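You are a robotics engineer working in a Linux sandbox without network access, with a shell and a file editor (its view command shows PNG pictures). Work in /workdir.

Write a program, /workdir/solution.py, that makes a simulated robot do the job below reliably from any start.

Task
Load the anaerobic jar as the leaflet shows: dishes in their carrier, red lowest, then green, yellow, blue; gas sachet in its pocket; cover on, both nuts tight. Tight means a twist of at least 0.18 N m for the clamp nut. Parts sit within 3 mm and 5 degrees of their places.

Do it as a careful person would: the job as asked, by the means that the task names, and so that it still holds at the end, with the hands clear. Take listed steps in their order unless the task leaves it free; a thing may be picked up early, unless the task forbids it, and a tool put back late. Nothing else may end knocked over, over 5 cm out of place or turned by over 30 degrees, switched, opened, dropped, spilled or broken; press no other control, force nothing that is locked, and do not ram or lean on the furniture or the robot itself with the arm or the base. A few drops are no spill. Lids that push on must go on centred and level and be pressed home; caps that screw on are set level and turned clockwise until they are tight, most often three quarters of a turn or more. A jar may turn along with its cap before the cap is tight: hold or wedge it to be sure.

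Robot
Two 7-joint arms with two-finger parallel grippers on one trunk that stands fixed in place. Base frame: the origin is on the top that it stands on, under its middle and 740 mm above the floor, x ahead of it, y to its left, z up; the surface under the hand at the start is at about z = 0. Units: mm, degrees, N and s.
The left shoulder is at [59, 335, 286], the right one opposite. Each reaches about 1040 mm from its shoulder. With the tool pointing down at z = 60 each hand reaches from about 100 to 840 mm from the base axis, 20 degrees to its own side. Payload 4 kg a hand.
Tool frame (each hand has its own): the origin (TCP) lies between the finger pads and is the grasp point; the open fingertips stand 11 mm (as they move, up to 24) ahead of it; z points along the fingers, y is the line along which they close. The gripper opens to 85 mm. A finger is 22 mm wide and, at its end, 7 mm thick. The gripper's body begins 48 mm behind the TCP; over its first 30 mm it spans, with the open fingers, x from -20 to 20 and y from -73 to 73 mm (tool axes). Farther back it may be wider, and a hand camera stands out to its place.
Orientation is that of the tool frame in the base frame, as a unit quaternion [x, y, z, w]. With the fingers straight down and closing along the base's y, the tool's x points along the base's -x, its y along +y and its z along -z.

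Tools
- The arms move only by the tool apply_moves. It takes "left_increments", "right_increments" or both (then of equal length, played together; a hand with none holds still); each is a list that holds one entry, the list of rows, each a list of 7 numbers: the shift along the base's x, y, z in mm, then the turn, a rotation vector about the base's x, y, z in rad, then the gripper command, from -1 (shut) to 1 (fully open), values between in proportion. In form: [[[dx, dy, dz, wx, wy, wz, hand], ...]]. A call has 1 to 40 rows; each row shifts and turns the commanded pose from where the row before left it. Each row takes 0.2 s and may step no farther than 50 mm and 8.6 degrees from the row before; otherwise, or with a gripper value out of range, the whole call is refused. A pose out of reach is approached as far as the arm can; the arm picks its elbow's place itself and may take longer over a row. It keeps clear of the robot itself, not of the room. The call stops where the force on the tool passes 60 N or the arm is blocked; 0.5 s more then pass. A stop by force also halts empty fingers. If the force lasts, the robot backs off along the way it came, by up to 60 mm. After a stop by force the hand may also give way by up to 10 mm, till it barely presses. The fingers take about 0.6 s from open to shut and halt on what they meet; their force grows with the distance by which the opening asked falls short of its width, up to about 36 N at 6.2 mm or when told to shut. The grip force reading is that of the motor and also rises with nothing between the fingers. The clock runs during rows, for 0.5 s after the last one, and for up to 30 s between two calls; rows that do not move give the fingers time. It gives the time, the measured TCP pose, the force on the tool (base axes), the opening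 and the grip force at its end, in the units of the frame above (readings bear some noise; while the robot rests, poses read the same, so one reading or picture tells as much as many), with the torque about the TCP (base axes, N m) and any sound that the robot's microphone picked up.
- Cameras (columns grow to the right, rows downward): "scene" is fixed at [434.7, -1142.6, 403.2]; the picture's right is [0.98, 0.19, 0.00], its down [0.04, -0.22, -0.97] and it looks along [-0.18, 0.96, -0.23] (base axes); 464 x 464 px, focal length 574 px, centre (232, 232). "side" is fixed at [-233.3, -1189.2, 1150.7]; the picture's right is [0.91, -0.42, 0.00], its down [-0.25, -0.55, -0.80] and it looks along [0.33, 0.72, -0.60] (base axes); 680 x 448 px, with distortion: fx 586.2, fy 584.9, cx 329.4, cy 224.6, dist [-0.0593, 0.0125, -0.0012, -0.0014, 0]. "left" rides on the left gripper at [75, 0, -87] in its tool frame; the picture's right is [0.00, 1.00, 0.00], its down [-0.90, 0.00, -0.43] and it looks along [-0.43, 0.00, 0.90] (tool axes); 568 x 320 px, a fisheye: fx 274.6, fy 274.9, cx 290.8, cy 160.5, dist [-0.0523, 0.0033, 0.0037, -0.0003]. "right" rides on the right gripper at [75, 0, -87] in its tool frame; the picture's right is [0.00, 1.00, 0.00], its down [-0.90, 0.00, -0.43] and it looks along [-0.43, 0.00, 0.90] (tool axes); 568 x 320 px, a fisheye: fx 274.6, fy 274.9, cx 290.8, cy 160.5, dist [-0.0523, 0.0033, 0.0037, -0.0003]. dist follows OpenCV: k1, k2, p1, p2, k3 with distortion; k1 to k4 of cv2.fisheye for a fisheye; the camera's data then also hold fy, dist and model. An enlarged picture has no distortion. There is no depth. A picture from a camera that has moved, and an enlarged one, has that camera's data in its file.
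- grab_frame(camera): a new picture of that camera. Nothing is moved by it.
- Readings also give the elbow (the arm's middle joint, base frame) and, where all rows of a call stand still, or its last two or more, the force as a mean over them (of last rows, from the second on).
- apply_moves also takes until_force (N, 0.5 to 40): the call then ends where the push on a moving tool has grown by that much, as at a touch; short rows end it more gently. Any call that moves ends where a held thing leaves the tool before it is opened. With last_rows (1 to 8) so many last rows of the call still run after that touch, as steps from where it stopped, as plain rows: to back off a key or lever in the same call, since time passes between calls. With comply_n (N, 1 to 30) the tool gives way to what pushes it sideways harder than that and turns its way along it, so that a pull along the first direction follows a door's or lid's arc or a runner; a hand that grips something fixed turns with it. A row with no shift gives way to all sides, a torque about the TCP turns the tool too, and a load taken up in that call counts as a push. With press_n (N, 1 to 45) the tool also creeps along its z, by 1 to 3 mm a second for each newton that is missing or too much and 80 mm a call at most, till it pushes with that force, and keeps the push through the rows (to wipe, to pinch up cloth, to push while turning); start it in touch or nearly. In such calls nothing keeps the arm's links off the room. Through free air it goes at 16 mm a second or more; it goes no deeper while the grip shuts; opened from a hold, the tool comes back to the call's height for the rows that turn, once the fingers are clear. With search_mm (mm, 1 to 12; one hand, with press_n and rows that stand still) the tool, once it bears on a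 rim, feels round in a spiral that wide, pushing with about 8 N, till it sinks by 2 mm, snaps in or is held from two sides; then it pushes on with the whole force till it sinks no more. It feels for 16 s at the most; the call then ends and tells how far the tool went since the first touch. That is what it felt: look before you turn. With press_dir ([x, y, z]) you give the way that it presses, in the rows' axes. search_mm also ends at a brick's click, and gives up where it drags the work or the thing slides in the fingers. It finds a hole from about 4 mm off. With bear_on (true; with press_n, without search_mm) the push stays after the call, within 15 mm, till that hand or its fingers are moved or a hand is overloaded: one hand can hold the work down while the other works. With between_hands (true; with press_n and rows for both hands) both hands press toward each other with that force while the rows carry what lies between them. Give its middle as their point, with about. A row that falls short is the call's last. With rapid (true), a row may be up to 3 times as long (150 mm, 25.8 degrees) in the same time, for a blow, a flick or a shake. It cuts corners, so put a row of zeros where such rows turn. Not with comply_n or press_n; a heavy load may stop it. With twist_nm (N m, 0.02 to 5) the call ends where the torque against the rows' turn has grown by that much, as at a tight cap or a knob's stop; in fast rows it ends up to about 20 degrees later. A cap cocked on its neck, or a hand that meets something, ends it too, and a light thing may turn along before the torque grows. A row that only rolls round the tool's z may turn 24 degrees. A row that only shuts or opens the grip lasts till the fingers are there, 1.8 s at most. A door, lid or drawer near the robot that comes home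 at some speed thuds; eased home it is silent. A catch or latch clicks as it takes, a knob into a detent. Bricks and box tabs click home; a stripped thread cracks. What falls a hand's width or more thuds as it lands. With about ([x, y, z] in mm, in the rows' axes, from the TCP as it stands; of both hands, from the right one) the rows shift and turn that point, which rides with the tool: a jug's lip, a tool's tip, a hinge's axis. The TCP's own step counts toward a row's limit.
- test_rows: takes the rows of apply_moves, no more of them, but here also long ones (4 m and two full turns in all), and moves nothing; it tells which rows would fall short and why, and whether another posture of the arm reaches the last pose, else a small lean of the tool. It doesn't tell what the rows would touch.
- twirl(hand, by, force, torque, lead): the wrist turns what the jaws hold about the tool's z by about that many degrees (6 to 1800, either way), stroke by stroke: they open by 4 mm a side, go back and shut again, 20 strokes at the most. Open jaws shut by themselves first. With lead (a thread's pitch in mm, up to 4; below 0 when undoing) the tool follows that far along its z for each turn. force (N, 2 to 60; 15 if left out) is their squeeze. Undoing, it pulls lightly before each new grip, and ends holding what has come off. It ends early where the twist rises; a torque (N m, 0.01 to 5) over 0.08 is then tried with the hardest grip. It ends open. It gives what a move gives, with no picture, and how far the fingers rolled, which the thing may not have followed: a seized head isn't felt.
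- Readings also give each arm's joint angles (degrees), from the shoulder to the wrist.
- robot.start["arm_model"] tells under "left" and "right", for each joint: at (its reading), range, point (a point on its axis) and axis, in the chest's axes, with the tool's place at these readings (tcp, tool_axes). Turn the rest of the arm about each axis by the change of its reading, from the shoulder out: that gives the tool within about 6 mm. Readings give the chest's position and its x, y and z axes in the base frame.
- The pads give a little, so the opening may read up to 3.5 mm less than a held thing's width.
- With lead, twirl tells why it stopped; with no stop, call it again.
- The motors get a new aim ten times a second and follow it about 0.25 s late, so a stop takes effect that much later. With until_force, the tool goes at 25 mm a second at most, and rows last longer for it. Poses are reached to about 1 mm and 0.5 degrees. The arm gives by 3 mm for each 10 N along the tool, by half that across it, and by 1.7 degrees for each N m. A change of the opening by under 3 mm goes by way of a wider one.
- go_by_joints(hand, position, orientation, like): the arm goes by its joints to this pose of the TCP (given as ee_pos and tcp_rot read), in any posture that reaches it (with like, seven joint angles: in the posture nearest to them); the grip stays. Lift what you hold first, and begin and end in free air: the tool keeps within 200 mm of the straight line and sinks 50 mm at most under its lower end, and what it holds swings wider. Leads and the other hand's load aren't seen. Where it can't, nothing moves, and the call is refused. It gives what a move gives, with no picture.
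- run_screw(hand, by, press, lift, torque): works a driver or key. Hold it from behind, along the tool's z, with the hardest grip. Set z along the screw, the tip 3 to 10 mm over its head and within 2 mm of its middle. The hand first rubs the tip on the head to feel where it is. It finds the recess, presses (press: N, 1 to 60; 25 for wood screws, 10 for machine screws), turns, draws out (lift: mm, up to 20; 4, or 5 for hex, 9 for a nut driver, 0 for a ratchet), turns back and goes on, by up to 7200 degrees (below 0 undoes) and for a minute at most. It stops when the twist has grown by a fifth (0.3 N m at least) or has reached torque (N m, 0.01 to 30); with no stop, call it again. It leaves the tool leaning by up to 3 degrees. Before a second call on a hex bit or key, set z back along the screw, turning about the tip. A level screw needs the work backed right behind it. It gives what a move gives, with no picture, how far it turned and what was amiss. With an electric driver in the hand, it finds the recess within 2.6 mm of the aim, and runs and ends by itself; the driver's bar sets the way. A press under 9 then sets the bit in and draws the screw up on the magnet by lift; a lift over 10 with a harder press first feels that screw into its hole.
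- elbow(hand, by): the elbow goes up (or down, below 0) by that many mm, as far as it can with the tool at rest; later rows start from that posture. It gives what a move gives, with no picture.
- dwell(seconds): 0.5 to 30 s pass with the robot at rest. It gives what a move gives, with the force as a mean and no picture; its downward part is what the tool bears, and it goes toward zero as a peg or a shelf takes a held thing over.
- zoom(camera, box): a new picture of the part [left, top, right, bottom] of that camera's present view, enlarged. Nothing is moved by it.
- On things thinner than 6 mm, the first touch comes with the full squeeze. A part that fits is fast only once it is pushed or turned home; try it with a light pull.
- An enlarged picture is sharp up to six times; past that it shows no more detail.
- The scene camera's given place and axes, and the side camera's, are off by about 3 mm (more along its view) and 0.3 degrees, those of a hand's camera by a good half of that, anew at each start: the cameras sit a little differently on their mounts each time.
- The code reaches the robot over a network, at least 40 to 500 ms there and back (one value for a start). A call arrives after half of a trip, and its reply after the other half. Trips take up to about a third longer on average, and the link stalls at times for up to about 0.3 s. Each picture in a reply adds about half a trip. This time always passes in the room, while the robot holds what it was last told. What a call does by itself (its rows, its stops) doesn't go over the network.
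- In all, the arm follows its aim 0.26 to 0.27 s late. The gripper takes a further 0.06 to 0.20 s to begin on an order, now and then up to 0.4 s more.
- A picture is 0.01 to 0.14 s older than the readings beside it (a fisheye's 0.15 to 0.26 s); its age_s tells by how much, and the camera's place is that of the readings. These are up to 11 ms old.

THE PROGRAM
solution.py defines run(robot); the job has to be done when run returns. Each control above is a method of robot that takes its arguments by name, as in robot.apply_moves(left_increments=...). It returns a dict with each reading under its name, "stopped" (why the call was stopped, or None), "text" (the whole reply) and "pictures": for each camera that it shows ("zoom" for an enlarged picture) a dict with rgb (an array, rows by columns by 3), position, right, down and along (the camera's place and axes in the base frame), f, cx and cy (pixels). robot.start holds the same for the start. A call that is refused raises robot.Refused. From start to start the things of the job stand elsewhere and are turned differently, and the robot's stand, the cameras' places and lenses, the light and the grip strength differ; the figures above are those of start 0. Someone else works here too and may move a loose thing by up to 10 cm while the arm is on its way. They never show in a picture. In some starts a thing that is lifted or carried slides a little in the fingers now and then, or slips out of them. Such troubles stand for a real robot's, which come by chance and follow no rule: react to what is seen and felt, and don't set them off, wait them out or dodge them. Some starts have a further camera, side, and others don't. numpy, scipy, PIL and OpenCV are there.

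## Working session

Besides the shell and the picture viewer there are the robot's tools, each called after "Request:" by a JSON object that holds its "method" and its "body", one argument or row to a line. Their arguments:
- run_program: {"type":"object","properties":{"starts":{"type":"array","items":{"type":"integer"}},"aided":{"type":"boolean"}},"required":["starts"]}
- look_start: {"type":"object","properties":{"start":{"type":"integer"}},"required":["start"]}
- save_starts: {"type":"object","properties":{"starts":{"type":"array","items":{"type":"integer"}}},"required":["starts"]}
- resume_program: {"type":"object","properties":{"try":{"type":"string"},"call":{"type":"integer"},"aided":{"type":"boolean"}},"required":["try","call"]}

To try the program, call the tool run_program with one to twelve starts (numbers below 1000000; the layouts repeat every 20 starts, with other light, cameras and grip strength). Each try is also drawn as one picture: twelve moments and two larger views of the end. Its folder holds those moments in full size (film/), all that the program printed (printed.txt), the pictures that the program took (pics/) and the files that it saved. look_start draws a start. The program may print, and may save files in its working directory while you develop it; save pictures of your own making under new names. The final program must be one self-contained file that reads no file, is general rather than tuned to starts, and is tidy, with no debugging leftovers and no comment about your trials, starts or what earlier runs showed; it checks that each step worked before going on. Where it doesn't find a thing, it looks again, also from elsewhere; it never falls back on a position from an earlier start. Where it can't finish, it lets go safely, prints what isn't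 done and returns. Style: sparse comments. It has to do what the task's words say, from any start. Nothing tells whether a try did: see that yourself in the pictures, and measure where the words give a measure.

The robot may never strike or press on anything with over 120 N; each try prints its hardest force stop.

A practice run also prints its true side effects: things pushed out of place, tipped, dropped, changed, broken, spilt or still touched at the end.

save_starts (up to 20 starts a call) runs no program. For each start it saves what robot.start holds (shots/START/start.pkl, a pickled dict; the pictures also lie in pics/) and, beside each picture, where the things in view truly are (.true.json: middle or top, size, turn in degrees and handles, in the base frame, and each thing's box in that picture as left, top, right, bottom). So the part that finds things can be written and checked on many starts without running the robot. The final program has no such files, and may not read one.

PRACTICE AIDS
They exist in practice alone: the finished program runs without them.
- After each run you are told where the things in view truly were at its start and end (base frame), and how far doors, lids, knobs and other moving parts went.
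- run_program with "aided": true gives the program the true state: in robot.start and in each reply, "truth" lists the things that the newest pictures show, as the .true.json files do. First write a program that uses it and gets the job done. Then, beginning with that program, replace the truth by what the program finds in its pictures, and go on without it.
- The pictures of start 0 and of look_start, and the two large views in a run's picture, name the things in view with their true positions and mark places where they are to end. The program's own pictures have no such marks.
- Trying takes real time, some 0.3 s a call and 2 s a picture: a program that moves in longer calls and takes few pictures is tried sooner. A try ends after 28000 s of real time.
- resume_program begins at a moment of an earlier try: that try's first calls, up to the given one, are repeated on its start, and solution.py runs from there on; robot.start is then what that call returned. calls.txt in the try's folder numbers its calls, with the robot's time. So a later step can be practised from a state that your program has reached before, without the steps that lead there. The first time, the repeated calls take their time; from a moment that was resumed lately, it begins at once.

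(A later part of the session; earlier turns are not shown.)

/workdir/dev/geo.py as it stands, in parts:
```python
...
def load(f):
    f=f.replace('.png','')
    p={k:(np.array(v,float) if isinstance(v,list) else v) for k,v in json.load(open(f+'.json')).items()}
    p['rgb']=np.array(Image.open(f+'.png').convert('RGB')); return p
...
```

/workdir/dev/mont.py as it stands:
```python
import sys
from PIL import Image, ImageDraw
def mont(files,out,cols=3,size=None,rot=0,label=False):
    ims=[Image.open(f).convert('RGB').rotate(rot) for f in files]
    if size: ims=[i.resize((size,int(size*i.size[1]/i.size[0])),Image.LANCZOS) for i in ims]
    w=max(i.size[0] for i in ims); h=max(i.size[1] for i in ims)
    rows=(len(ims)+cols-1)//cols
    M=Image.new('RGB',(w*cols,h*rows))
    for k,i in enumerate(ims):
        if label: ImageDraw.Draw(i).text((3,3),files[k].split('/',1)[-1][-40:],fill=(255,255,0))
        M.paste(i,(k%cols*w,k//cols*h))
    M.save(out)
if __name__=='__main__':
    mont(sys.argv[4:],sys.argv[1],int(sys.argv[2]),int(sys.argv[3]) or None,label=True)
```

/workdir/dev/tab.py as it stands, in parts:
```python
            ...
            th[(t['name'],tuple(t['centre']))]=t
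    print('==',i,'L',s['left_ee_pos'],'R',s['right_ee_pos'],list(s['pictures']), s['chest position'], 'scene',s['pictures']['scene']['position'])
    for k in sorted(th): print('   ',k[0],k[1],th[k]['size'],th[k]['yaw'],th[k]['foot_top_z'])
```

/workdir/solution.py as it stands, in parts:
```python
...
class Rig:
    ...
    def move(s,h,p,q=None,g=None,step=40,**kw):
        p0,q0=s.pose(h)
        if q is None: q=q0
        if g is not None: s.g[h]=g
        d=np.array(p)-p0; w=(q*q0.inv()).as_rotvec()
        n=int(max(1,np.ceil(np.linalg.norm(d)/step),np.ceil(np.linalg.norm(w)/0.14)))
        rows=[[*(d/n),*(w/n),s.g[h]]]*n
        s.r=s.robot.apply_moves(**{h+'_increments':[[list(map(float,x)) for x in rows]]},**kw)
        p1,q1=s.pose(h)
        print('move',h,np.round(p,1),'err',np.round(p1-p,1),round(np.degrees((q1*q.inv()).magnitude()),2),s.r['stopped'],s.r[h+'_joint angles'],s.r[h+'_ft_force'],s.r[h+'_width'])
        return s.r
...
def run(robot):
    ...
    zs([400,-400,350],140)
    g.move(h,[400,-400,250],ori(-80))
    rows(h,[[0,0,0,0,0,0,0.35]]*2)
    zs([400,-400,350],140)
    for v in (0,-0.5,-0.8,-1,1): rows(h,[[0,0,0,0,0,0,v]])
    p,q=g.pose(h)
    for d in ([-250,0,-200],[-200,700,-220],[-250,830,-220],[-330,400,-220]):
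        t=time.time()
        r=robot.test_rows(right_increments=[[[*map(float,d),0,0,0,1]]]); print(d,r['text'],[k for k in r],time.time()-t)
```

View /workdir/pics/m.png

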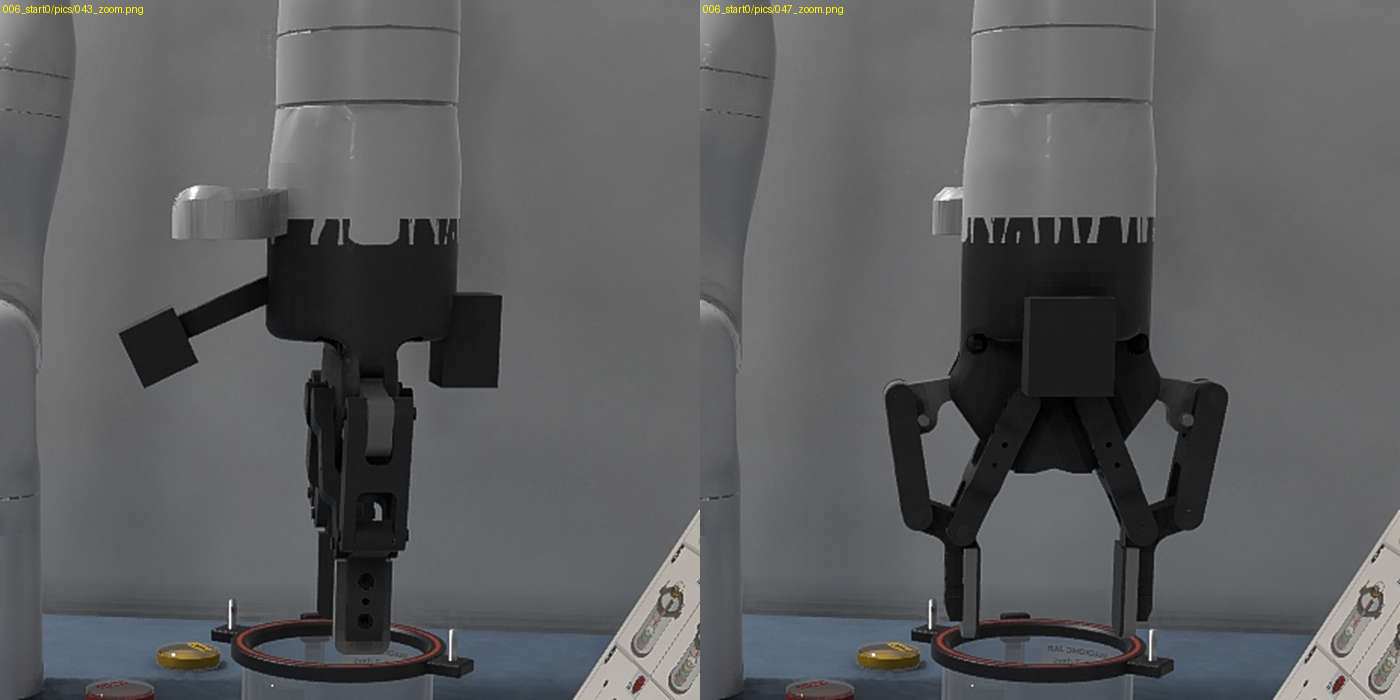

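```bash
mkdir -p /workdir/dev/parts; cd /workdir/dev; cat > parts/10_base.py <<'E'
"""Loads the anaerobic jar: dishes into the carrier, carrier and sachet into the jar, cover, nuts.

Units are mm, degrees and N. Poses are 4 x 4 matrices; a part's origin is the middle of its foot.
"""
import itertools

import cv2
import numpy as np
from scipy import ndimage
from scipy.optimize import least_squares
from scipy.spatial.transform import Rotation


class Trouble(Exception):
    """A step did not work and may be tried again."""


def place(x=0.0, y=0.0, z=0.0, yaw=0.0):
    c, s = np.cos(np.radians(yaw)), np.sin(np.radians(yaw))
    return np.array([[c, -s, 0, x], [s, c, 0, y], [0, 0, 1, z], [0, 0, 0, 1.0]])


def turn(vector):
    pose = np.eye(4)
    pose[:3, :3] = Rotation.from_rotvec(vector, degrees=True).as_matrix()
    return pose


def tool(x, y, z, yaw, pitch=0.0):
    """Fingers down, camera looking along yaw; a positive pitch swings the fingers to the camera's side."""
    return place(x, y, z, yaw) @ turn([0, 180 + pitch, 0])


def raised(pose, by):
    return place(z=by) @ pose


def at_height(pose, z):
    return raised(pose, z - pose[2, 3])


def carry(pose, points):
    return np.asarray(points, float) @ pose[:3, :3].T + pose[:3, 3]


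def inverse(pose):
    return np.linalg.inv(pose)


def yaw_of(pose):
    return np.degrees(np.arctan2(-pose[0, 1], pose[1, 1]))


def tilt_of(pose):
    return np.degrees(np.arccos(np.clip(pose[2, 2], -1, 1)))


def wrap(angle, period=360.0):
    return (angle + period / 2) % period - period / 2


def turn_between(a, b):
    return Rotation.from_matrix(b[:3, :3] @ a[:3, :3].T).as_rotvec(degrees=True)


def apart(a, b):
    return float(np.linalg.norm(a[:2, 3] - b[:2, 3]))


def unit(v):
    return v / (np.linalg.norm(v, axis=-1, keepdims=True) + 1e-12)


def ramp(value, low, high):
    return np.clip((value - low) / (high - low), 0.0, 1.0)


E
cat > parts/40_arm.py <<'E'
# ---------------------------------------------------------------- arms

FULL_OPENING = 85.0


def tip_ahead(opening):
    """How far the fingertips stand ahead of the TCP."""
    return np.sqrt(57.5 ** 2 - (opening / 2 - 5.7) ** 2) - 33.0


class Arm:
    def __init__(self, link, side):
        self.link, self.side = link, side
        self.outward = 1 if side == "left" else -1
        model = link.reply["arm_model"][side]
        joints = np.array(model["point"]) + link.reply["chest position"]
        self.shoulder = np.array([*joints[0, :2], joints[1, 2]])
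        self.upper = np.linalg.norm(joints[3] - self.shoulder)
        self.fore = np.linalg.norm(joints[5] - joints[3])
        self.hand = np.linalg.norm(np.subtract(model["tcp"], model["point"][5]))
        self.mount = np.zeros(6)
        self.grip = 1.0

    def reading(self, name):
        return np.array(self.link.state[f"{self.side}_{name}"], float)

    @property
    def pose(self):
        pose = place(*self.reading("ee_pos"))
        pose[:3, :3] = Rotation.from_quat(self.reading("tcp_rot")).as_matrix()
        return pose

    @property
    def opening(self):
        return float(self.reading("width"))

    def posture(self, pose):
        """With the elbow up: elbow and wrist points, and the elbow, wrist bend and roll angles."""
        axis = pose[:3, 2]
        wrist = pose[:3, 3] - self.hand * axis
        dx, dy, dz = wrist - self.shoulder
        out = np.hypot(dx, dy) + 1e-9
        cosine = (out ** 2 + dz ** 2 - self.upper ** 2 - self.fore ** 2) / (2 * self.upper * self.fore)
        bend = np.arccos(np.clip(cosine, -1, 1))
        lean = np.arctan2(out, dz) - np.arctan2(self.fore * np.sin(bend), self.upper + self.fore * np.cos(bend))
        elbow = self.shoulder + self.upper * np.array([np.sin(lean) * dx / out, np.sin(lean) * dy / out, np.cos(lean)])
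        fore = unit(wrist - elbow)
        across = np.array([-dy, dx, 0.0]) / out
        hinge = np.cross(fore, axis)
        hinge = hinge * np.sign(hinge @ across) + 0.05 * across
        roll = np.arctan2(-hinge @ pose[:3, 0], -hinge @ pose[:3, 1])
        flex = np.arccos(np.clip(fore @ axis, -1, 1))
        return elbow, wrist, np.degrees(bend), np.degrees(flex), np.degrees(roll)

    def reach(self, pose):
        """From 0 (out of reach) to 1 (all joints well inside their ranges)."""
        _, wrist, bend, flex, roll = self.posture(pose)
        out = wrist[:2] - self.shoulder[:2]
        bearing = np.degrees(np.arctan2(out[1], out[0])) * self.outward
        return float(min(ramp(bend, 143.5, 137), ramp(bend, 18, 40), ramp(flex, 114, 102), ramp(abs(roll), 168, 135),
                         ramp(np.linalg.norm(out), 150, 220), ramp(bearing, -125, -105), ramp(bearing, 75, 50)))

    def sweep(self, start, end):
        """Poses from start to end round the arm's base, the wrist rolling the way that it can."""
        ends = []
        for pose in (start, end):
            x, y = pose[:2, 3] - self.shoulder[:2]
            lean = Rotation.from_matrix((inverse(tool(0, 0, 0, yaw_of(pose))) @ pose)[:3, :3]).as_rotvec(degrees=True)
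            bearing = np.degrees(np.arctan2(y, x))
            roll = self.posture(pose)[4]
            roll += wrap(yaw_of(pose) - bearing + 180 - roll)
            ends.append(np.array([np.hypot(x, y), bearing, pose[2, 3], roll + bearing - 180, *lean]))
        change = np.abs(ends[1] - ends[0])
        count = int(max(1, change[0] / 60, change[1] / 8, change[2] / 60, change[3] / 25, change[4:].max() / 12)) + 1
        poses = []
        for out, bearing, z, yaw, *lean in np.linspace(*ends, count + 1):
            x, y = self.shoulder[:2] + out * np.array([np.cos(np.radians(bearing)), np.sin(np.radians(bearing))])
            poses.append(tool(x, y, z, yaw) @ turn(lean))
        return poses

    def rows(self, poses, step, spin):
        """Rows through the poses, slowing down at the ends and at corners."""
        poses = [self.pose, *poses]
        legs = [np.r_[b[:3, 3] - a[:3, 3], turn_between(a, b)] for a, b in zip(poses, poses[1:])]
        legs = [leg for leg in legs if np.abs(leg).max() > 0.02] or [np.zeros(6)]
        rows = []
        for before, leg, after in zip([None, *legs], legs, [*legs[1:], None]):
            size = max(np.linalg.norm(leg[:3]) / step, np.linalg.norm(leg[3:]) / spin)
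            shares = np.ones(max(1, int(np.ceil(size))))
            if np.linalg.norm(leg[:3]) > 12 < step:
                if before is None or unit(before[:3]) @ unit(leg[:3]) < 0.7:
                    shares = np.r_[0.4, shares]
                if after is None or unit(after[:3]) @ unit(leg[:3]) < 0.7:
                    shares = np.r_[shares, 0.5, 0.2]
            rows += [np.r_[leg[:3], np.radians(leg[3:])] * share for share in shares / shares.sum()]
        return [[*map(float, row), self.grip] for row in rows]

    def play(self, rows, **options):
        for first in range(0, len(rows), 40):
            reply = self.link.call("apply_moves", **{f"{self.side}_increments": [rows[first:first + 40]]}, **options)
            if reply["stopped"]:
                return reply["stopped"]
        return None

    def follow(self, poses, step=45.0, spin=8.4, **options):
        """Goes through the poses; returns why it stopped short, if it did."""
        return self.play(self.rows(poses, step, spin), **options)

    def can_follow(self, poses):
        rows = self.rows(poses, 1e4, 1e4)
        return "every row is in reach" in self.link.call("test_rows", **{f"{self.side}_increments": [rows]})

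    def settle(self, pose, within=0.5, tries=4):
        for _ in range(tries):
            off = pose[:3, 3] - self.pose[:3, 3]
            if np.linalg.norm(off * [1, 1, 0.5]) < within and np.linalg.norm(turn_between(self.pose, pose)) < 0.3:
                return
            self.follow([pose], step=10)

    def set_opening(self, opening):
        self.grip = float(np.clip(2 * opening / FULL_OPENING - 1, -1, 1))
        self.play([[0.0] * 6 + [self.grip]])


class Link:
    """Passes calls to the robot and keeps its latest readings."""

    def __init__(self, robot):
        self.robot, self.reply, self.state = robot, robot.start, dict(robot.start)

    def call(self, name, **arguments):
        self.reply = getattr(self.robot, name)(**arguments)
        self.state.update(self.reply)
        return self.reply


E
cat > mktruth.py <<'E'
import json,glob,pickle,numpy as np
T={}
for i in range(20):
    s=pickle.load(open(f'../shots/{i}/start.pkl','rb'))
    lists=[json.load(open(f))['things'] for f in glob.glob(f'../shots/{i}/pics/*.true.json')]
    th={}
    for l in lists:
        for t in l: th[(t['name'],tuple(t['centre']))]=t
    dishes=[k for k in th if k[0]=='culture dish']
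    before={k:set() for k in dishes}
    for l in lists:
        d=[(t['name'],tuple(t['centre'])) for t in l if t['name']=='culture dish']
        for a in range(len(d)):
            for b in range(a): before[d[a]].add(d[b])
    for _ in range(3):
        for k in dishes:
            for j in list(before[k]): before[k]|=before[j]
    assert sorted(len(v) for v in before.values())==[0,1,2,3],(i,before)
    o={}
    for k,t in th.items():
        n={'anaerobic jar':'jar','dish carrier':'carrier','gas sachet':'sachet','jar cover':'cover','jar leaflet':'leaflet'}.get(k[0])
        if k[0]=='culture dish': n=['red','green','yellow','blue'][len(before[k])]
        if k[0]=='clamp nut': n='nut2' if 'nut1' in o else 'nut1'
        if n:
            x,y=t['centre'][:2]; a=np.radians(t['yaw'])
            if n=='carrier': x,y=x+3.5*np.sin(a),y-3.5*np.cos(a)
            o[n]=[round(float(x),1),round(float(y),1),t['yaw']]
    o['L']=s['left_ee_pos']
    T[i]=o
json.dump(T,open('truth.json','w')); print(T[0])
E
python3 mktruth.py
cat > collect.py <<'E'
def run(robot):
    import json
    link=Link(robot); arms={s:Arm(link,s) for s in ('left','right')}
    T=min(TRUTH.values(),key=lambda o:np.linalg.norm(np.subtract(o['L'],robot.start['left_ee_pos'])))
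    def go(a,pose):
        st=a.follow(a.sweep(a.pose,pose)[1:])
        print(a.side,np.round(pose[:3,3]),round(yaw_of(pose)),'err',np.round(a.pose[:3,3]-pose[:3,3],1),np.round(turn_between(a.pose,pose),1),st,a.reading('joint angles'),np.round(a.posture(pose)[2:]),round(a.reach(pose),2))
    def snap(a):
        link.call('dwell',seconds=0.5); link.call('grab_frame',camera=a.side)
    def park(a): go(a,tool(290,310*a.outward,360,180))
    for s in ('right','left'): 
        a=arms[s]; park(a)
    for s in ('right','left'):
        a=arms[s]; o=a.outward
        snap(a)
        go(a,tool(340,60*o,340,180)); snap(a)
        go(a,tool(300,130*o,340,90*o)); snap(a)
        go(a,tool(370,280*o,340,45*o+20*o)); snap(a)
        park(a)
E
cat > build_dev.sh <<'E'
#!/bin/bash
# usage: build_dev.sh extra.py parts...
cd /workdir/dev; extra=$1; shift
cat "$@" > ../solution.py
echo "TRUTH = $(cat truth.json)" >> ../solution.py
cat $extra >> ../solution.py
E
chmod +x build_dev.sh; ./build_dev.sh collect.py parts/10_base.py parts/40_arm.py
```

```text
{'jar': [371.0, 59.0, 155.0], 'carrier': [330.6, 259.2, -156.0], 'red': [179.0, 298.0, -133.0], 'green': [314.0, 355.0, -22.0], 'yellow': [216.0, 447.0, 126.0], 'blue': [129.0, 10.0, -147.0], 'sachet': [197.0, -218.0, -112.0], 'cover': [389.0, -190.0, -58.0], 'nut1': [251.0, 247.0, -98.0], 'nut2': [140.0, 117.0, 98.0], 'leaflet': [645.0, 28.0, -82.0], 'L': [377.6, 504.2, 316.9]}
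```

Request:
{"method": "run_program", "body": {
  "starts": [0,14],
  "aided": true
}}

```text
start 0: the program ran to its end; ended at 61 s after 28 calls; force stops 0; side effects: none; picture: runs/007_start0/film.png
truly, at the start (base frame, mm): anaerobic jar middle [371.0, 59.0, 69.0], turned 155.0 degrees; dish carrier middle [332.0, 256.0, 50.0], turned -156.0 degrees; culture dish middle [179.0, 298.0, 8.0], turned -133.0 degrees; culture dish middle [314.0, 355.0, 8.0], turned -22.0 degrees; culture dish middle [216.0, 447.0, 8.0], turned 126.0 degrees; culture dish middle [129.0, 10.0, 8.0], turned -147.0 degrees; gas sachet middle [197.0, -218.0, 53.0], turned -112.0 degrees; jar cover middle [389.0, -190.0, 18.0], turned -58.0 degrees; clamp nut middle [251.0, 247.0, 9.0], turned -98.0 degrees; clamp nut middle [140.0, 117.0, 9.0], turned 98.0 degrees; jar leaflet middle [645.0, 28.0, 133.0], turned -82.0 degrees; sachet stand middle [197.0, -218.0, 15.0], turned -112.0 degrees
truly, at the end (base frame, mm): anaerobic jar middle [371.0, 59.0, 69.0], turned 155.0 degrees; dish carrier middle [332.0, 256.0, 50.0], turned -156.0 degrees; culture dish middle [179.0, 298.0, 8.0], turned -133.0 degrees; culture dish middle [314.0, 355.0, 8.0], turned -22.0 degrees; culture dish middle [216.0, 447.0, 8.0], turned 126.0 degrees; culture dish middle [129.0, 10.0, 8.0], turned -147.0 degrees; gas sachet middle [197.0, -218.0, 53.0], turned -112.0 degrees; jar cover middle [389.0, -190.0, 18.0], turned -58.0 degrees; clamp nut middle [251.0, 247.0, 9.0], turned -98.0 degrees; clamp nut middle [140.0, 117.0, 9.0], turned 98.0 degrees; float bell middle [320.0, -410.0, 18.0], turned -90.0 degrees; sachet stand middle [197.0, -218.0, 15.0], turned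 -112.0 degrees; silicone bung middle [240.0, -490.0, 16.0], turned -90.0 degrees; jar leaflet middle [645.0, 28.0, 133.0], turned -82.0 degrees
right [ 290. -310.  360.] 180 err [ 83.  134.2 -14.1] [-0.3  0.  90.3] None [ -17.4   59.3 -124.6   92.8   53.2  117.4  175.2] [107.  85.   5.] 1.0
left [290. 310. 360.] 180 err [ 61.2  86.7 -23.6] [-0.5  0.  94. ] None [  39.4   58.1  135.8  104.   -42.3  117.3 -175.4] [107.  85.  -5.] 1.0
right [340. -60. 340.] 180 err [-1.4  0.8 -0.3] [ 0.3 -0.1  0.2] None [  9.2  15.9 -46.3  87.   11.6  82.3 -56.3] [88. 81. 44.] 1.0
right [ 300. -130.  340.] -90 err [ 0.8 -0.4  0. ] [-0.3  0.   0.2] None [-21.6   4.  -63.8  98.7   3.4  79.4  47.1] [100.  80. -50.] 1.0
right [ 370. -280.  340.] -65 err [-9.4 41.8  1.1] [ -0.2  -0.3 -87. ] None [ -16.6    2.2  -34.4   98.5    1.2   80.  -176. ] [ 100.   80. -106.] 1.0
right [ 290. -310.  360.] 180 err [ 70.6  71.9 -18.9] [  0.5   0.  158. ] None [ -16.5    2.2  -34.4   98.5    1.2   80.  -176. ] [107.  85.   5.] 1.0
left [340.  60. 340.] 180 err [-1.  -2.1  0.7] [ 0.1  0.1 -0.2] None [ 94.5  17.5  68.5  89.7 -16.4  83.8 -25.4] [ 88.  81. -44.] 1.0
left [300. 130. 340.] 90 err [ 0.6 -0.3 -1.5] [-0.1  0.1  0.4] None [ 92.2  -1.2  52.3 101.5   1.1  79.2  50.3] [100.  80.  50.] 1.0
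left [370. 280. 340.] 65 err [ -9.5 -39.5  -0.7] [ 0.4 -0.2 85.5] None [ 6.310e+01 -5.000e-01  4.730e+01  1.009e+02  1.000e-01  7.970e+01
 -1.753e+02] [100.  80. 106.] 1.0
left [290. 310. 360.] 180 err [ 71.4 -68.2 -20.9] [  -0.5   -0.2 -160. ] None [ 6.290e+01 -4.000e-01  4.740e+01  1.009e+02  1.000e-01  7.970e+01
 -1.755e+02] [107.  85.  -5.] 1.0

start 14: the program ran to its end; ended at 59 s after 28 calls; force stops 0; side effects: none; picture: runs/007_start14/film.png
truly, at the start (base frame, mm): anaerobic jar middle [425.0, 134.0, 69.0], turned -89.0 degrees; dish carrier middle [210.0, 377.0, 50.0], turned -37.0 degrees; culture dish middle [463.0, 342.0, 8.0], turned 102.0 degrees; culture dish middle [326.0, 336.0, 8.0], turned -19.0 degrees; culture dish middle [594.0, 514.0, 8.0], turned 52.0 degrees; culture dish middle [34.0, 158.0, 8.0], turned -38.0 degrees; gas sachet middle [146.0, 198.0, 53.0], turned -107.0 degrees; jar cover middle [228.0, -81.0, 18.0], turned -126.0 degrees; clamp nut middle [195.0, 141.0, 9.0], turned -117.0 degrees; clamp nut middle [274.0, 191.0, 9.0], turned 128.0 degrees; jar leaflet middle [575.0, -116.0, 133.0], turned -128.0 degrees
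truly, at the end (base frame, mm): anaerobic jar middle [425.0, 134.0, 69.0], turned -89.0 degrees; dish carrier middle [210.0, 377.0, 50.0], turned -37.0 degrees; culture dish middle [463.0, 342.0, 8.0], turned 102.0 degrees; culture dish middle [326.0, 336.0, 8.0], turned -19.0 degrees; culture dish middle [594.0, 514.0, 8.0], turned 52.0 degrees; culture dish middle [34.0, 158.0, 8.0], turned -38.0 degrees; gas sachet middle [146.0, 198.0, 53.0], turned -107.0 degrees; jar cover middle [228.0, -81.0, 18.0], turned -126.0 degrees; clamp nut middle [195.0, 141.0, 9.0], turned -117.0 degrees; clamp nut middle [274.0, 191.0, 9.0], turned 128.0 degrees; jar leaflet middle [575.0, -116.0, 133.0], turned -128.0 degrees; airlock leaflet middle [211.0, -452.0, 133.0], turned -135.0 degrees; sachet stand middle [146.0, 198.0, 15.0], turned -107.0 degrees; float bell middle [78.0, -163.0, 18.0], turned -135.0 degrees
right [ 290. -310.  360.] 180 err [ 82.3 136.2   8.9] [-0.3  0.  93.6] None [ -18.1   55.4 -123.1   88.8   51.1  117.3  175.3] [107.  85.   5.] 1.0
left [290. 310. 360.] 180 err [49.5 96.  -3.4] [-0.4 -0.3 93.5] None [  39.1   55.   136.5  101.7  -39.7  117.4 -175.3] [107.  85.  -5.] 1.0
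right [340. -60. 340.] 180 err [ 0.9 -2.5 -2.3] [-0.1  0.  -0.3] None [  9.5  15.2 -44.3  87.8  10.6  81.4 -54. ] [88. 81. 44.] 1.0
right [ 300. -130.  340.] -90 err [-0.2  1.6  2.2] [0.1 0.1 0.2] None [-17.    3.6 -59.5  98.3   3.3  79.9  46.8] [100.  80. -50.] 1.0
right [ 370. -280.  340.] -65 err [-10.3  42.1   0.6] [  0.1  -0.1 -86.8] None [ -14.8    1.7  -32.4   98.9    1.    79.6 -176. ] [ 100.   80. -106.] 1.0
right [ 290. -310.  360.] 180 err [ 69.7  72.1 -19.4] [  0.    0.2 158.2] None [ -14.8    1.7  -32.4   98.9    1.    79.7 -176. ] [107.  85.   5.] 1.0
left [340.  60. 340.] 180 err [2.1 0.6 0.5] [-0.1 -0.3 -0.2] None [ 94.3  18.7  70.4  89.3 -17.7  84.8 -23.3] [ 88.  81. -44.] 1.0
left [300. 130. 340.] 90 err [-0.8 -1.6  0.4] [ 0.3 -0.  -0. ] None [ 95.   -1.7  54.7 101.4   1.2  79.4  49.4] [100.  80.  50.] 1.0
left [370. 280. 340.] 65 err [ -9.9 -43.    1. ] [-0.1 -0.1 86.8] None [  65.2   -0.9   48.1  100.8    0.8   79.7 -175.5] [100.  80. 106.] 1.0
left [290. 310. 360.] 180 err [ 70.  -71.6 -18.8] [  -0.2   -0.3 -159.3] None [  64.8   -0.7   48.5  100.8    0.2   79.9 -175.6] [107.  85.  -5.] 1.0
```

```bash
cd /workdir; ls runs
```

```text
002_start0
003_start0
004_start0
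005_start0
006_start0
007_start0
007_start14
```

```bash
cd /workdir/dev; sed -i 's/roll = np.arctan2(-hinge @ pose\[:3, 0\], -hinge @ pose\[:3, 1\])/roll = np.arctan2(hinge @ pose[:3, 0], -hinge @ pose[:3, 1])/' parts/40_arm.py
cat > collect.py <<'E'
def run(robot):
    import sys
    sys.stdout=open('log.txt','w',buffering=1); np.set_printoptions(suppress=True,linewidth=200)
    link=Link(robot); arms={s:Arm(link,s) for s in ('left','right')}
    T=min(TRUTH.values(),key=lambda o:np.linalg.norm(np.subtract(o['L'],robot.start['left_ee_pos'])))
    def go(a,pose):
        st=a.follow(a.sweep(a.pose,pose)[1:])
        print(a.side,np.round(pose[:3,3]),round(yaw_of(pose)),'err',np.round(a.pose[:3,3]-pose[:3,3],1),np.round(turn_between(a.pose,pose),1),st,a.reading('joint angles'),np.round(a.posture(pose)[2:]),round(a.reach(pose),2),np.round(a.reading('elbow')-a.posture(pose)[0]))
    def snap(a):
        link.call('dwell',seconds=0.5); link.call('grab_frame',camera=a.side)
    def park(a): go(a,tool(290,310*a.outward,360,90*a.outward))
    def zoom(a,X,rad):
        v=carry(inverse(a.pose),X)-[75,0,-87]
        v=np.array([v[1],-0.9024*v[0]-0.4309*v[2],-0.4309*v[0]+0.9024*v[2]])
        th=np.arctan2(np.hypot(v[0],v[1]),v[2]); td=th*(1-0.0523*th**2+0.0033*th**4)
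        u=np.array([290.8,160.5])+274.6*td*v[:2]/np.hypot(v[0],v[1]); k=max(48,rad/np.linalg.norm(v)*274)
        link.call('dwell',seconds=0.5)
        link.call('zoom',camera=a.side,box=[max(0,int(u[0]-k)),max(0,int(u[1]-k)),min(568,int(u[0]+k)),min(320,int(u[1]+k))])
    for s in ('right','left'): park(arms[s])
    for s in ('right','left'):
        a=arms[s]; o=a.outward
        snap(a)
        go(a,tool(340,250*o,340,180-20*o)); snap(a)
        go(a,tool(330,40*o,340,180+10*o)); snap(a)
        if T['jar'][0]==371:
            def around(name,z,zt,rad,yaws,back=0):
                for yaw in yaws:
                    x,y=T[name][:2]; p=tool(x+back*np.cos(np.radians(yaw)),y+back*np.sin(np.radians(yaw)),zt,yaw)
                    if a.reach(p)>0: go(a,p); zoom(a,[x,y,z],rad)
            around('jar',90,250,100,[180,90,0,-90] if s=='right' else [180,90,-90],20)
            if s=='right':
                around('cover',10,170,100,[180,90,-90]); around('sachet',70,180,50,[180,90]); around('blue',8,150,36,[180,-90])
            else:
                around('carrier',50,190,62,[180,90,-90]); around('nut2',9,150,25,[180,90])
            go(a,at_height(a.pose,300))
        park(a)
E
./build_dev.sh collect.py parts/10_base.py parts/40_arm.py
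```

```text
(no output)
```

Request:
{"method": "run_program", "body": {
  "starts": [0,14],
  "aided": true
}}

```text
start 0: the program ran to its end; ended at 143 s after 79 calls; force stops 0; side effects: none; picture: runs/008_start0/film.png
truly, at the start (base frame, mm): anaerobic jar middle [371.0, 59.0, 69.0], turned 155.0 degrees; dish carrier middle [332.0, 256.0, 50.0], turned -156.0 degrees; culture dish middle [179.0, 298.0, 8.0], turned -133.0 degrees; culture dish middle [314.0, 355.0, 8.0], turned -22.0 degrees; culture dish middle [216.0, 447.0, 8.0], turned 126.0 degrees; culture dish middle [129.0, 10.0, 8.0], turned -147.0 degrees; gas sachet middle [197.0, -218.0, 53.0], turned -112.0 degrees; jar cover middle [389.0, -190.0, 18.0], turned -58.0 degrees; clamp nut middle [251.0, 247.0, 9.0], turned -98.0 degrees; clamp nut middle [140.0, 117.0, 9.0], turned 98.0 degrees; jar leaflet middle [645.0, 28.0, 133.0], turned -82.0 degrees; sachet stand middle [197.0, -218.0, 15.0], turned -112.0 degrees
truly, at the end (base frame, mm): anaerobic jar middle [371.0, 59.0, 69.0], turned 155.0 degrees; dish carrier middle [332.0, 256.0, 50.0], turned -156.0 degrees; culture dish middle [179.0, 298.0, 8.0], turned -133.0 degrees; culture dish middle [314.0, 355.0, 8.0], turned -22.0 degrees; culture dish middle [216.0, 447.0, 8.0], turned 126.0 degrees; culture dish middle [129.0, 10.0, 8.0], turned -147.0 degrees; gas sachet middle [197.0, -218.0, 53.0], turned -112.0 degrees; jar cover middle [389.0, -190.0, 18.0], turned -58.0 degrees; clamp nut middle [251.0, 247.0, 9.0], turned -98.0 degrees; clamp nut middle [140.0, 117.0, 9.0], turned 98.0 degrees; float bell middle [320.0, -410.0, 18.0], turned -90.0 degrees; sachet stand middle [197.0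, -218.0, 15.0], turned -112.0 degrees; silicone bung middle [240.0, -490.0, 16.0], turned -90.0 degrees

start 14: the program ran to its end; ended at 38 s after 20 calls; force stops 0; side effects: none; picture: runs/008_start14/film.png
truly, at the start (base frame, mm): anaerobic jar middle [425.0, 134.0, 69.0], turned -89.0 degrees; dish carrier middle [210.0, 377.0, 50.0], turned -37.0 degrees; culture dish middle [463.0, 342.0, 8.0], turned 102.0 degrees; culture dish middle [326.0, 336.0, 8.0], turned -19.0 degrees; culture dish middle [594.0, 514.0, 8.0], turned 52.0 degrees; culture dish middle [34.0, 158.0, 8.0], turned -38.0 degrees; gas sachet middle [146.0, 198.0, 53.0], turned -107.0 degrees; jar cover middle [228.0, -81.0, 18.0], turned -126.0 degrees; clamp nut middle [195.0, 141.0, 9.0], turned -117.0 degrees; clamp nut middle [274.0, 191.0, 9.0], turned 128.0 degrees; jar leaflet middle [575.0, -116.0, 133.0], turned -128.0 degrees
truly, at the end (base frame, mm): anaerobic jar middle [425.0, 134.0, 69.0], turned -89.0 degrees; dish carrier middle [210.0, 377.0, 50.0], turned -37.0 degrees; culture dish middle [463.0, 342.0, 8.0], turned 102.0 degrees; culture dish middle [326.0, 336.0, 8.0], turned -19.0 degrees; culture dish middle [594.0, 514.0, 8.0], turned 52.0 degrees; culture dish middle [34.0, 158.0, 8.0], turned -38.0 degrees; gas sachet middle [146.0, 198.0, 53.0], turned -107.0 degrees; jar cover middle [228.0, -81.0, 18.0], turned -126.0 degrees; clamp nut middle [195.0, 141.0, 9.0], turned -117.0 degrees; clamp nut middle [274.0, 191.0, 9.0], turned 128.0 degrees; airlock leaflet middle [211.0, -452.0, 133.0], turned -135.0 degrees; sachet stand middle [146.0, 198.0, 15.0], turned -107.0 degrees; float bell middle [78.0, -163.0,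 18.0], turned -135.0 degrees; jar leaflet middle [575.0, -116.0, 133.0], turned -128.0 degrees
```

```bash
cd /workdir; cat runs/008_start0/log.txt; python3 dev/mont.py pics/m.png 3 0 $(ls runs/008_start{0,14}/pics/*_{right,left}.png | grep -v 000_)
```

```text
right [ 290. -310.  360.] -90 err [ 0.6 -0.7 -1.4] [-0.1 -0.1  0.2] None [ 28.2 -12.4  18.1 107.2   3.7  84.7  79. ] [107.  85.  85.] 1.0 [  7. -41.   1.]
left [290. 310. 360.] 90 err [0.2 0.3 0.6] [-0.2  0.2 -0.3] None [ 17.7 -11.8   9.7 106.8   2.3  84.8  81.2] [107.  85. -85.] 1.0 [ 2. 26. -3.]
right [ 340. -250.  340.] -160 err [-0.9  0.   0.9] [ 0.3 -0.2 -0.4] None [ 23.3  -2.6   7.  102.8   0.5  80.    3.9] [103.  80.   4.] 1.0 [ 2. -6. -0.]
right [330. -40. 340.] 170 err [-0.3  0.7  1. ] [-0.2  0.1  0.3] None [ 42.5  11.8  -5.6  87.    1.1  81.1 -58.4] [ 87.  81. -57.] 1.0 [ 9. -9.  2.]
right [351.  59. 250.] 180 err [ 0.1 -0.2 -1.9] [ 0.2 -0.1 -0.1] None [ 47.7  27.3  -8.3  82.1   4.   71.1 -56.4] [ 82.  71. -53.] 1.0 [ 21. -11.  -1.]
right [371.  79. 250.] 90 err [0.2 0.7 0.6] [0.1 0.1 0.2] None [  60.3   30.4   12.8   76.4   -6.6   73.9 -137.6] [  76.   73. -143.] 0.77 [-16.  16.  -0.]
right [391.  59. 250.] 0 err [-0.2  0.7  0.2] [-0.5 -0.  -0.3] None [ 22.5  38.5 -50.2  75.9  29.1  78.3 108.3] [ 77.  73. 130.] 1.0 [108. -67. -32.]
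right [371.  39. 250.] -90 err [0.7 0.4 0.7] [0.2 0.  0. ] None [ 32.   29.3 -28.5  82.   14.2  72.3  28.2] [83. 71. 40.] 1.0 [ 54. -41. -10.]
right [ 389. -190.  170.] 180 err [ 0.2 -1.  -0.6] [-0.2 -0.1  0.1] None [ 18.2  17.2  -5.2 114.6   1.7  48.3 -24.5] [115.  48. -23.] 1.0 [  7. -12.   2.]
right [ 389. -190.  170.] 90 err [-0.8  1.1  0.3] [-0.1 -0.1 -0. ] None [  34.    16.9   13.8  115.    -5.4   48.7 -107.2] [ 115.   48. -113.] 1.0 [-7. 15.  2.]
right [ 389. -190.  170.] -90 err [-0.7  1.1  0.1] [-0.1  0.1  0.1] None [  3.3  18.9 -25.1 114.1  10.4  48.9  55.9] [115.  48.  67.] 1.0 [ 21. -48.  -5.]
right [ 197. -218.  180.] 180 err [ 0.2 -0.2  0.8] [-0.2  0.2 -0.6] None [ 13.6  -7.7 -21.7 139.6  -3.9  47.4 -31.9] [140.  47. -39.] 0.39 [-17.  14.   0.]
right [ 197. -218.  180.] 90 err [ 0.5 -0.2 -1.4] [0.  0.2 0.6] None [  -0.7   -7.9  -34.1  139.5   -5.9   47.1 -119.7] [ 140.   47. -129.] 0.39 [-18.  32.  -1.]
right [129.  10. 150.] 180 err [-0.3 -0.5  0.4] [ 0.3 -0.2  0.2] None [  39.4   27.4  -52.5  116.8   28.3   49.6 -108.2] [118.  44. -79.] 1.0 [126.  -9. -24.]
right [129.  10. 150.] -90 err [0.2 0.7 0.5] [-0.2 -0.1 -0.4] None [ 28.8  41.5 -76.6 116.7  47.1  61.5 -37.7] [118.  44.  11.] 1.0 [220.  -4. -83.]
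right [129.  11. 300.] -90 err [-0.4  0.6  1. ] [-0.1 -0.1 -0. ] None [ 19.4  32.2 -91.7  99.3  32.5  82.8 -25.7] [101.  72.  12.] 1.0 [201.  14. -59.]
right [ 290. -310.  360.] -90 err [ 0.4  0.2 -0.4] [-0.2 -0.1 -0.2] None [ -61.6   44.9 -130.   105.4   33.8  104.3   21.5] [107.  85.  85.] 1.0 [ 208. -260. -114.]
left [340. 250. 340.] 160 err [-0.2  0.7 -0.2] [0.1 0.3 0. ] None [ 14.3  -2.7  -1.2 103.1   0.   79.3   4.5] [103.  80.  -4.] 1.0 [-0.  5. -1.]
left [330.  40. 340.] -170 err [-0.9 -1.1 -0.6] [0.2 0.1 0. ] None [ 35.9  12.3 -14.1  87.    2.9  80.8 -60.1] [87. 81. 57.] 1.0 [16. 14. -1.]
left [351.  59. 250.] 180 err [-0.5  0.1 -0.2] [ 0.2 -0.1 -0.2] None [ 31.6  16.2 -14.2  99.1   4.1  65.2 -47.1] [99. 65. 43.] 1.0 [18. 18.  1.]
left [371.  79. 250.] 90 err [1.1 0.5 0.2] [ 0.   0.2 -0. ] None [ 15.6  18.5 -30.5  98.1  10.2  66.1  41.1] [ 99.  65. -51.] 1.0 [38. 41. -6.]
left [371.  39. 250.] -90 err [-0.6 -0.6  0.3] [0.2 0.2 0.2] None [  46.5   18.7    4.7   94.6   -1.6   66.5 -131.3] [ 94.  67. 133.] 1.0 [-3. -0. -1.]
left [331. 259. 190.] 180 err [ 1.7 -1.2  0. ] [ 0.1 -0.1 -0.2] None [ 13.8   6.   -0.7 124.7   0.   49.4 -14.7] [125.  49.  15.] 1.0 [ 4.  2. -1.]
left [331. 259. 190.] 90 err [-0.6  1.  -0.2] [0.2 0.1 0.2] None [  5.9   5.8  -8.8 125.    1.   49.1  74.8] [125.  49. -75.] 1.0 [ 2. 10. -2.]
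left [331. 259. 190.] -90 err [-0.6  0.5 -0.1] [-0.1  0.2 -0.2] None [  19.4    5.3    5.4  125.4   -0.5   49.1 -103.8] [125.  49. 105.] 1.0 [-1.  0.  1.]
left [140. 117. 150.] 180 err [ 0.1 -0.1  0.7] [-0.3 -0.2 -0.2] None [ 46.    5.6 -24.6 136.1   3.6  39.2 -73.5] [137.  39.  69.] 0.98 [23.  6.  0.]
left [140. 117. 150.] 90 err [0.6 0.5 1.1] [ 0.  -0.2  0.3] None [ 35.4   6.2 -35.7 136.1   5.4  39.   15.2] [137.  39. -21.] 0.98 [25. 10. -1.]
left [140. 118. 300.] 90 err [-0.2 -1.   0.1] [ 0.1  0.1 -0. ] None [ 34.1 -10.8 -27.6 116.   -5.4  73.7  30.3] [117.  73. -21.] 1.0 [-41. -19.  -1.]
left [290. 310. 360.] 90 err [-1.   0.2  0.5] [ 0.1  0.1 -0.2] None [ 17.6 -12.    9.8 106.9   2.   84.8  81.7] [107.  85. -85.] 1.0 [ 3. 25.  2.]
```

View /workdir/pics/m.png

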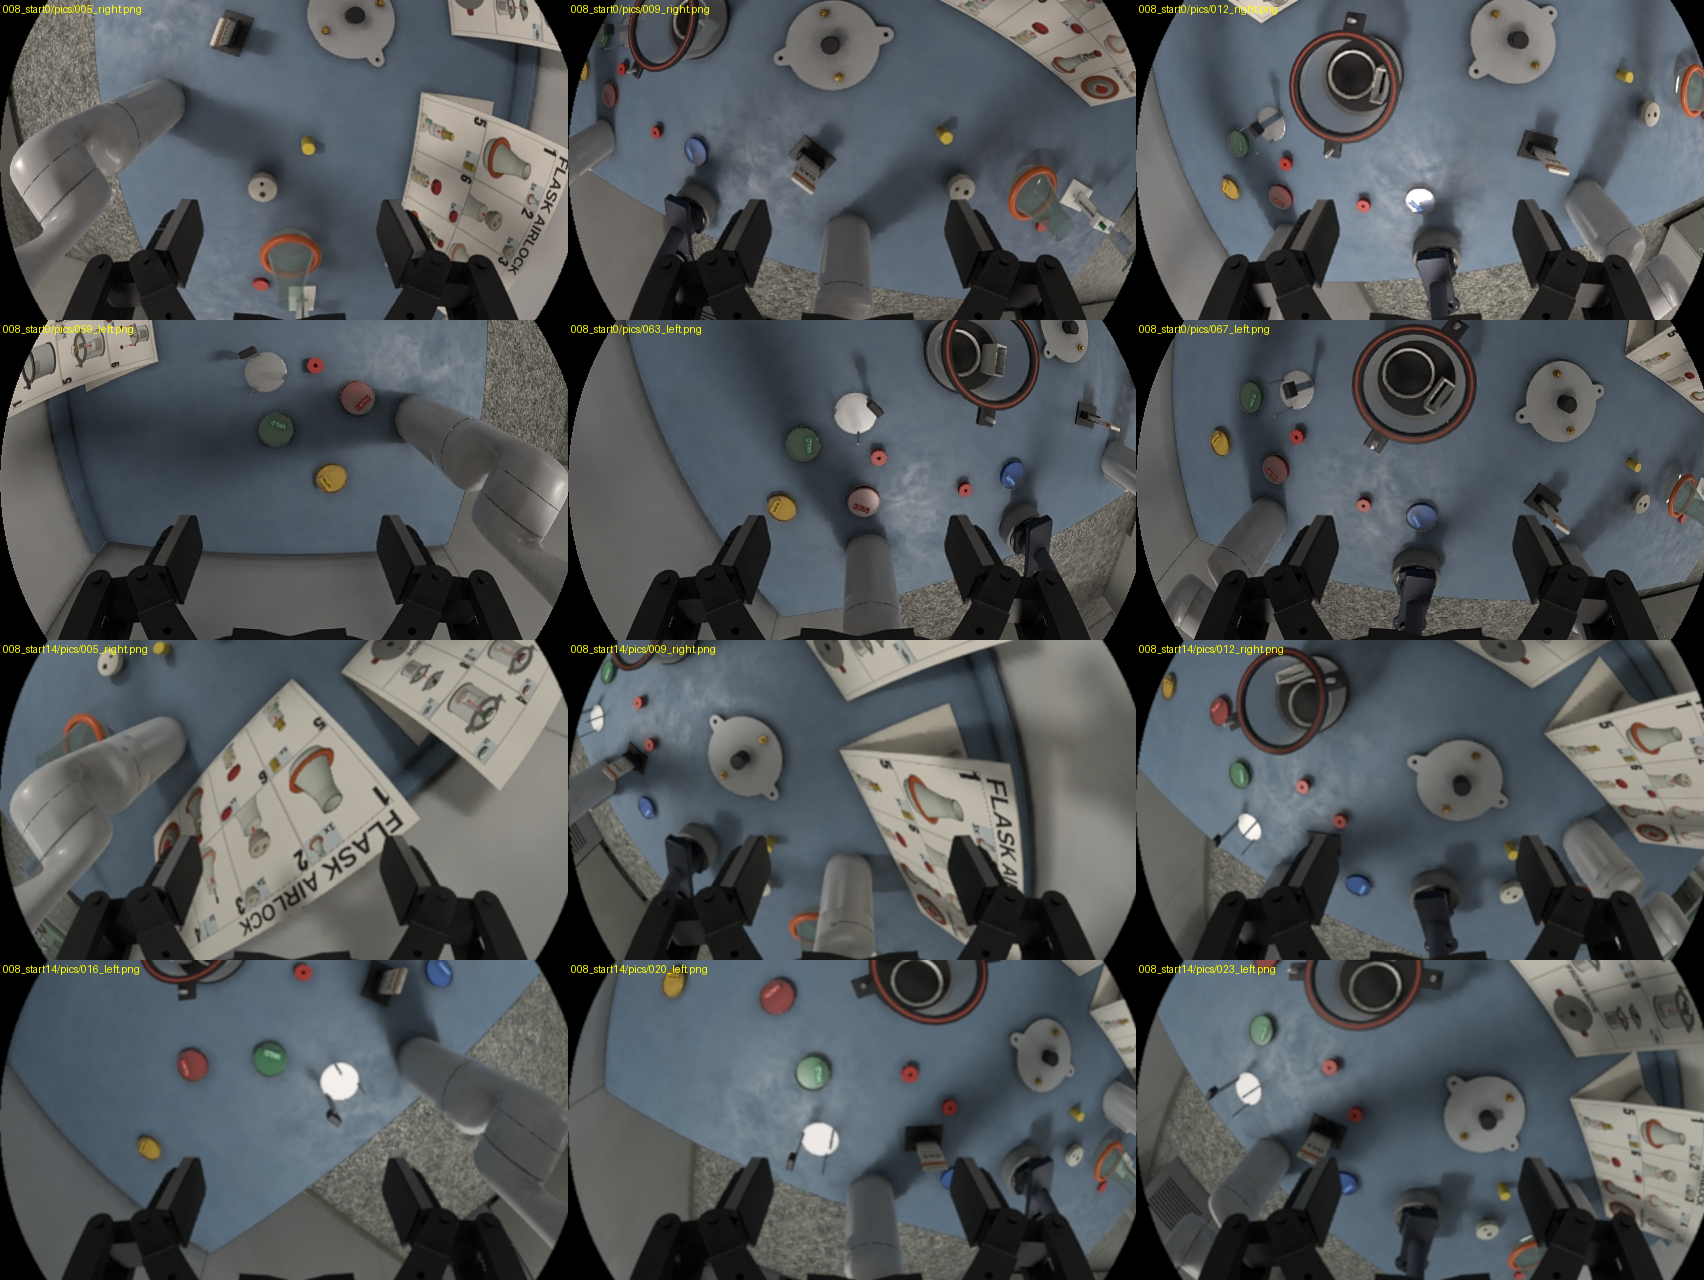

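```bash
cd /workdir; python3 dev/mont.py pics/m.png 5 340 runs/008_start0/pics/*zoom.png
```

```text
(no output)
```

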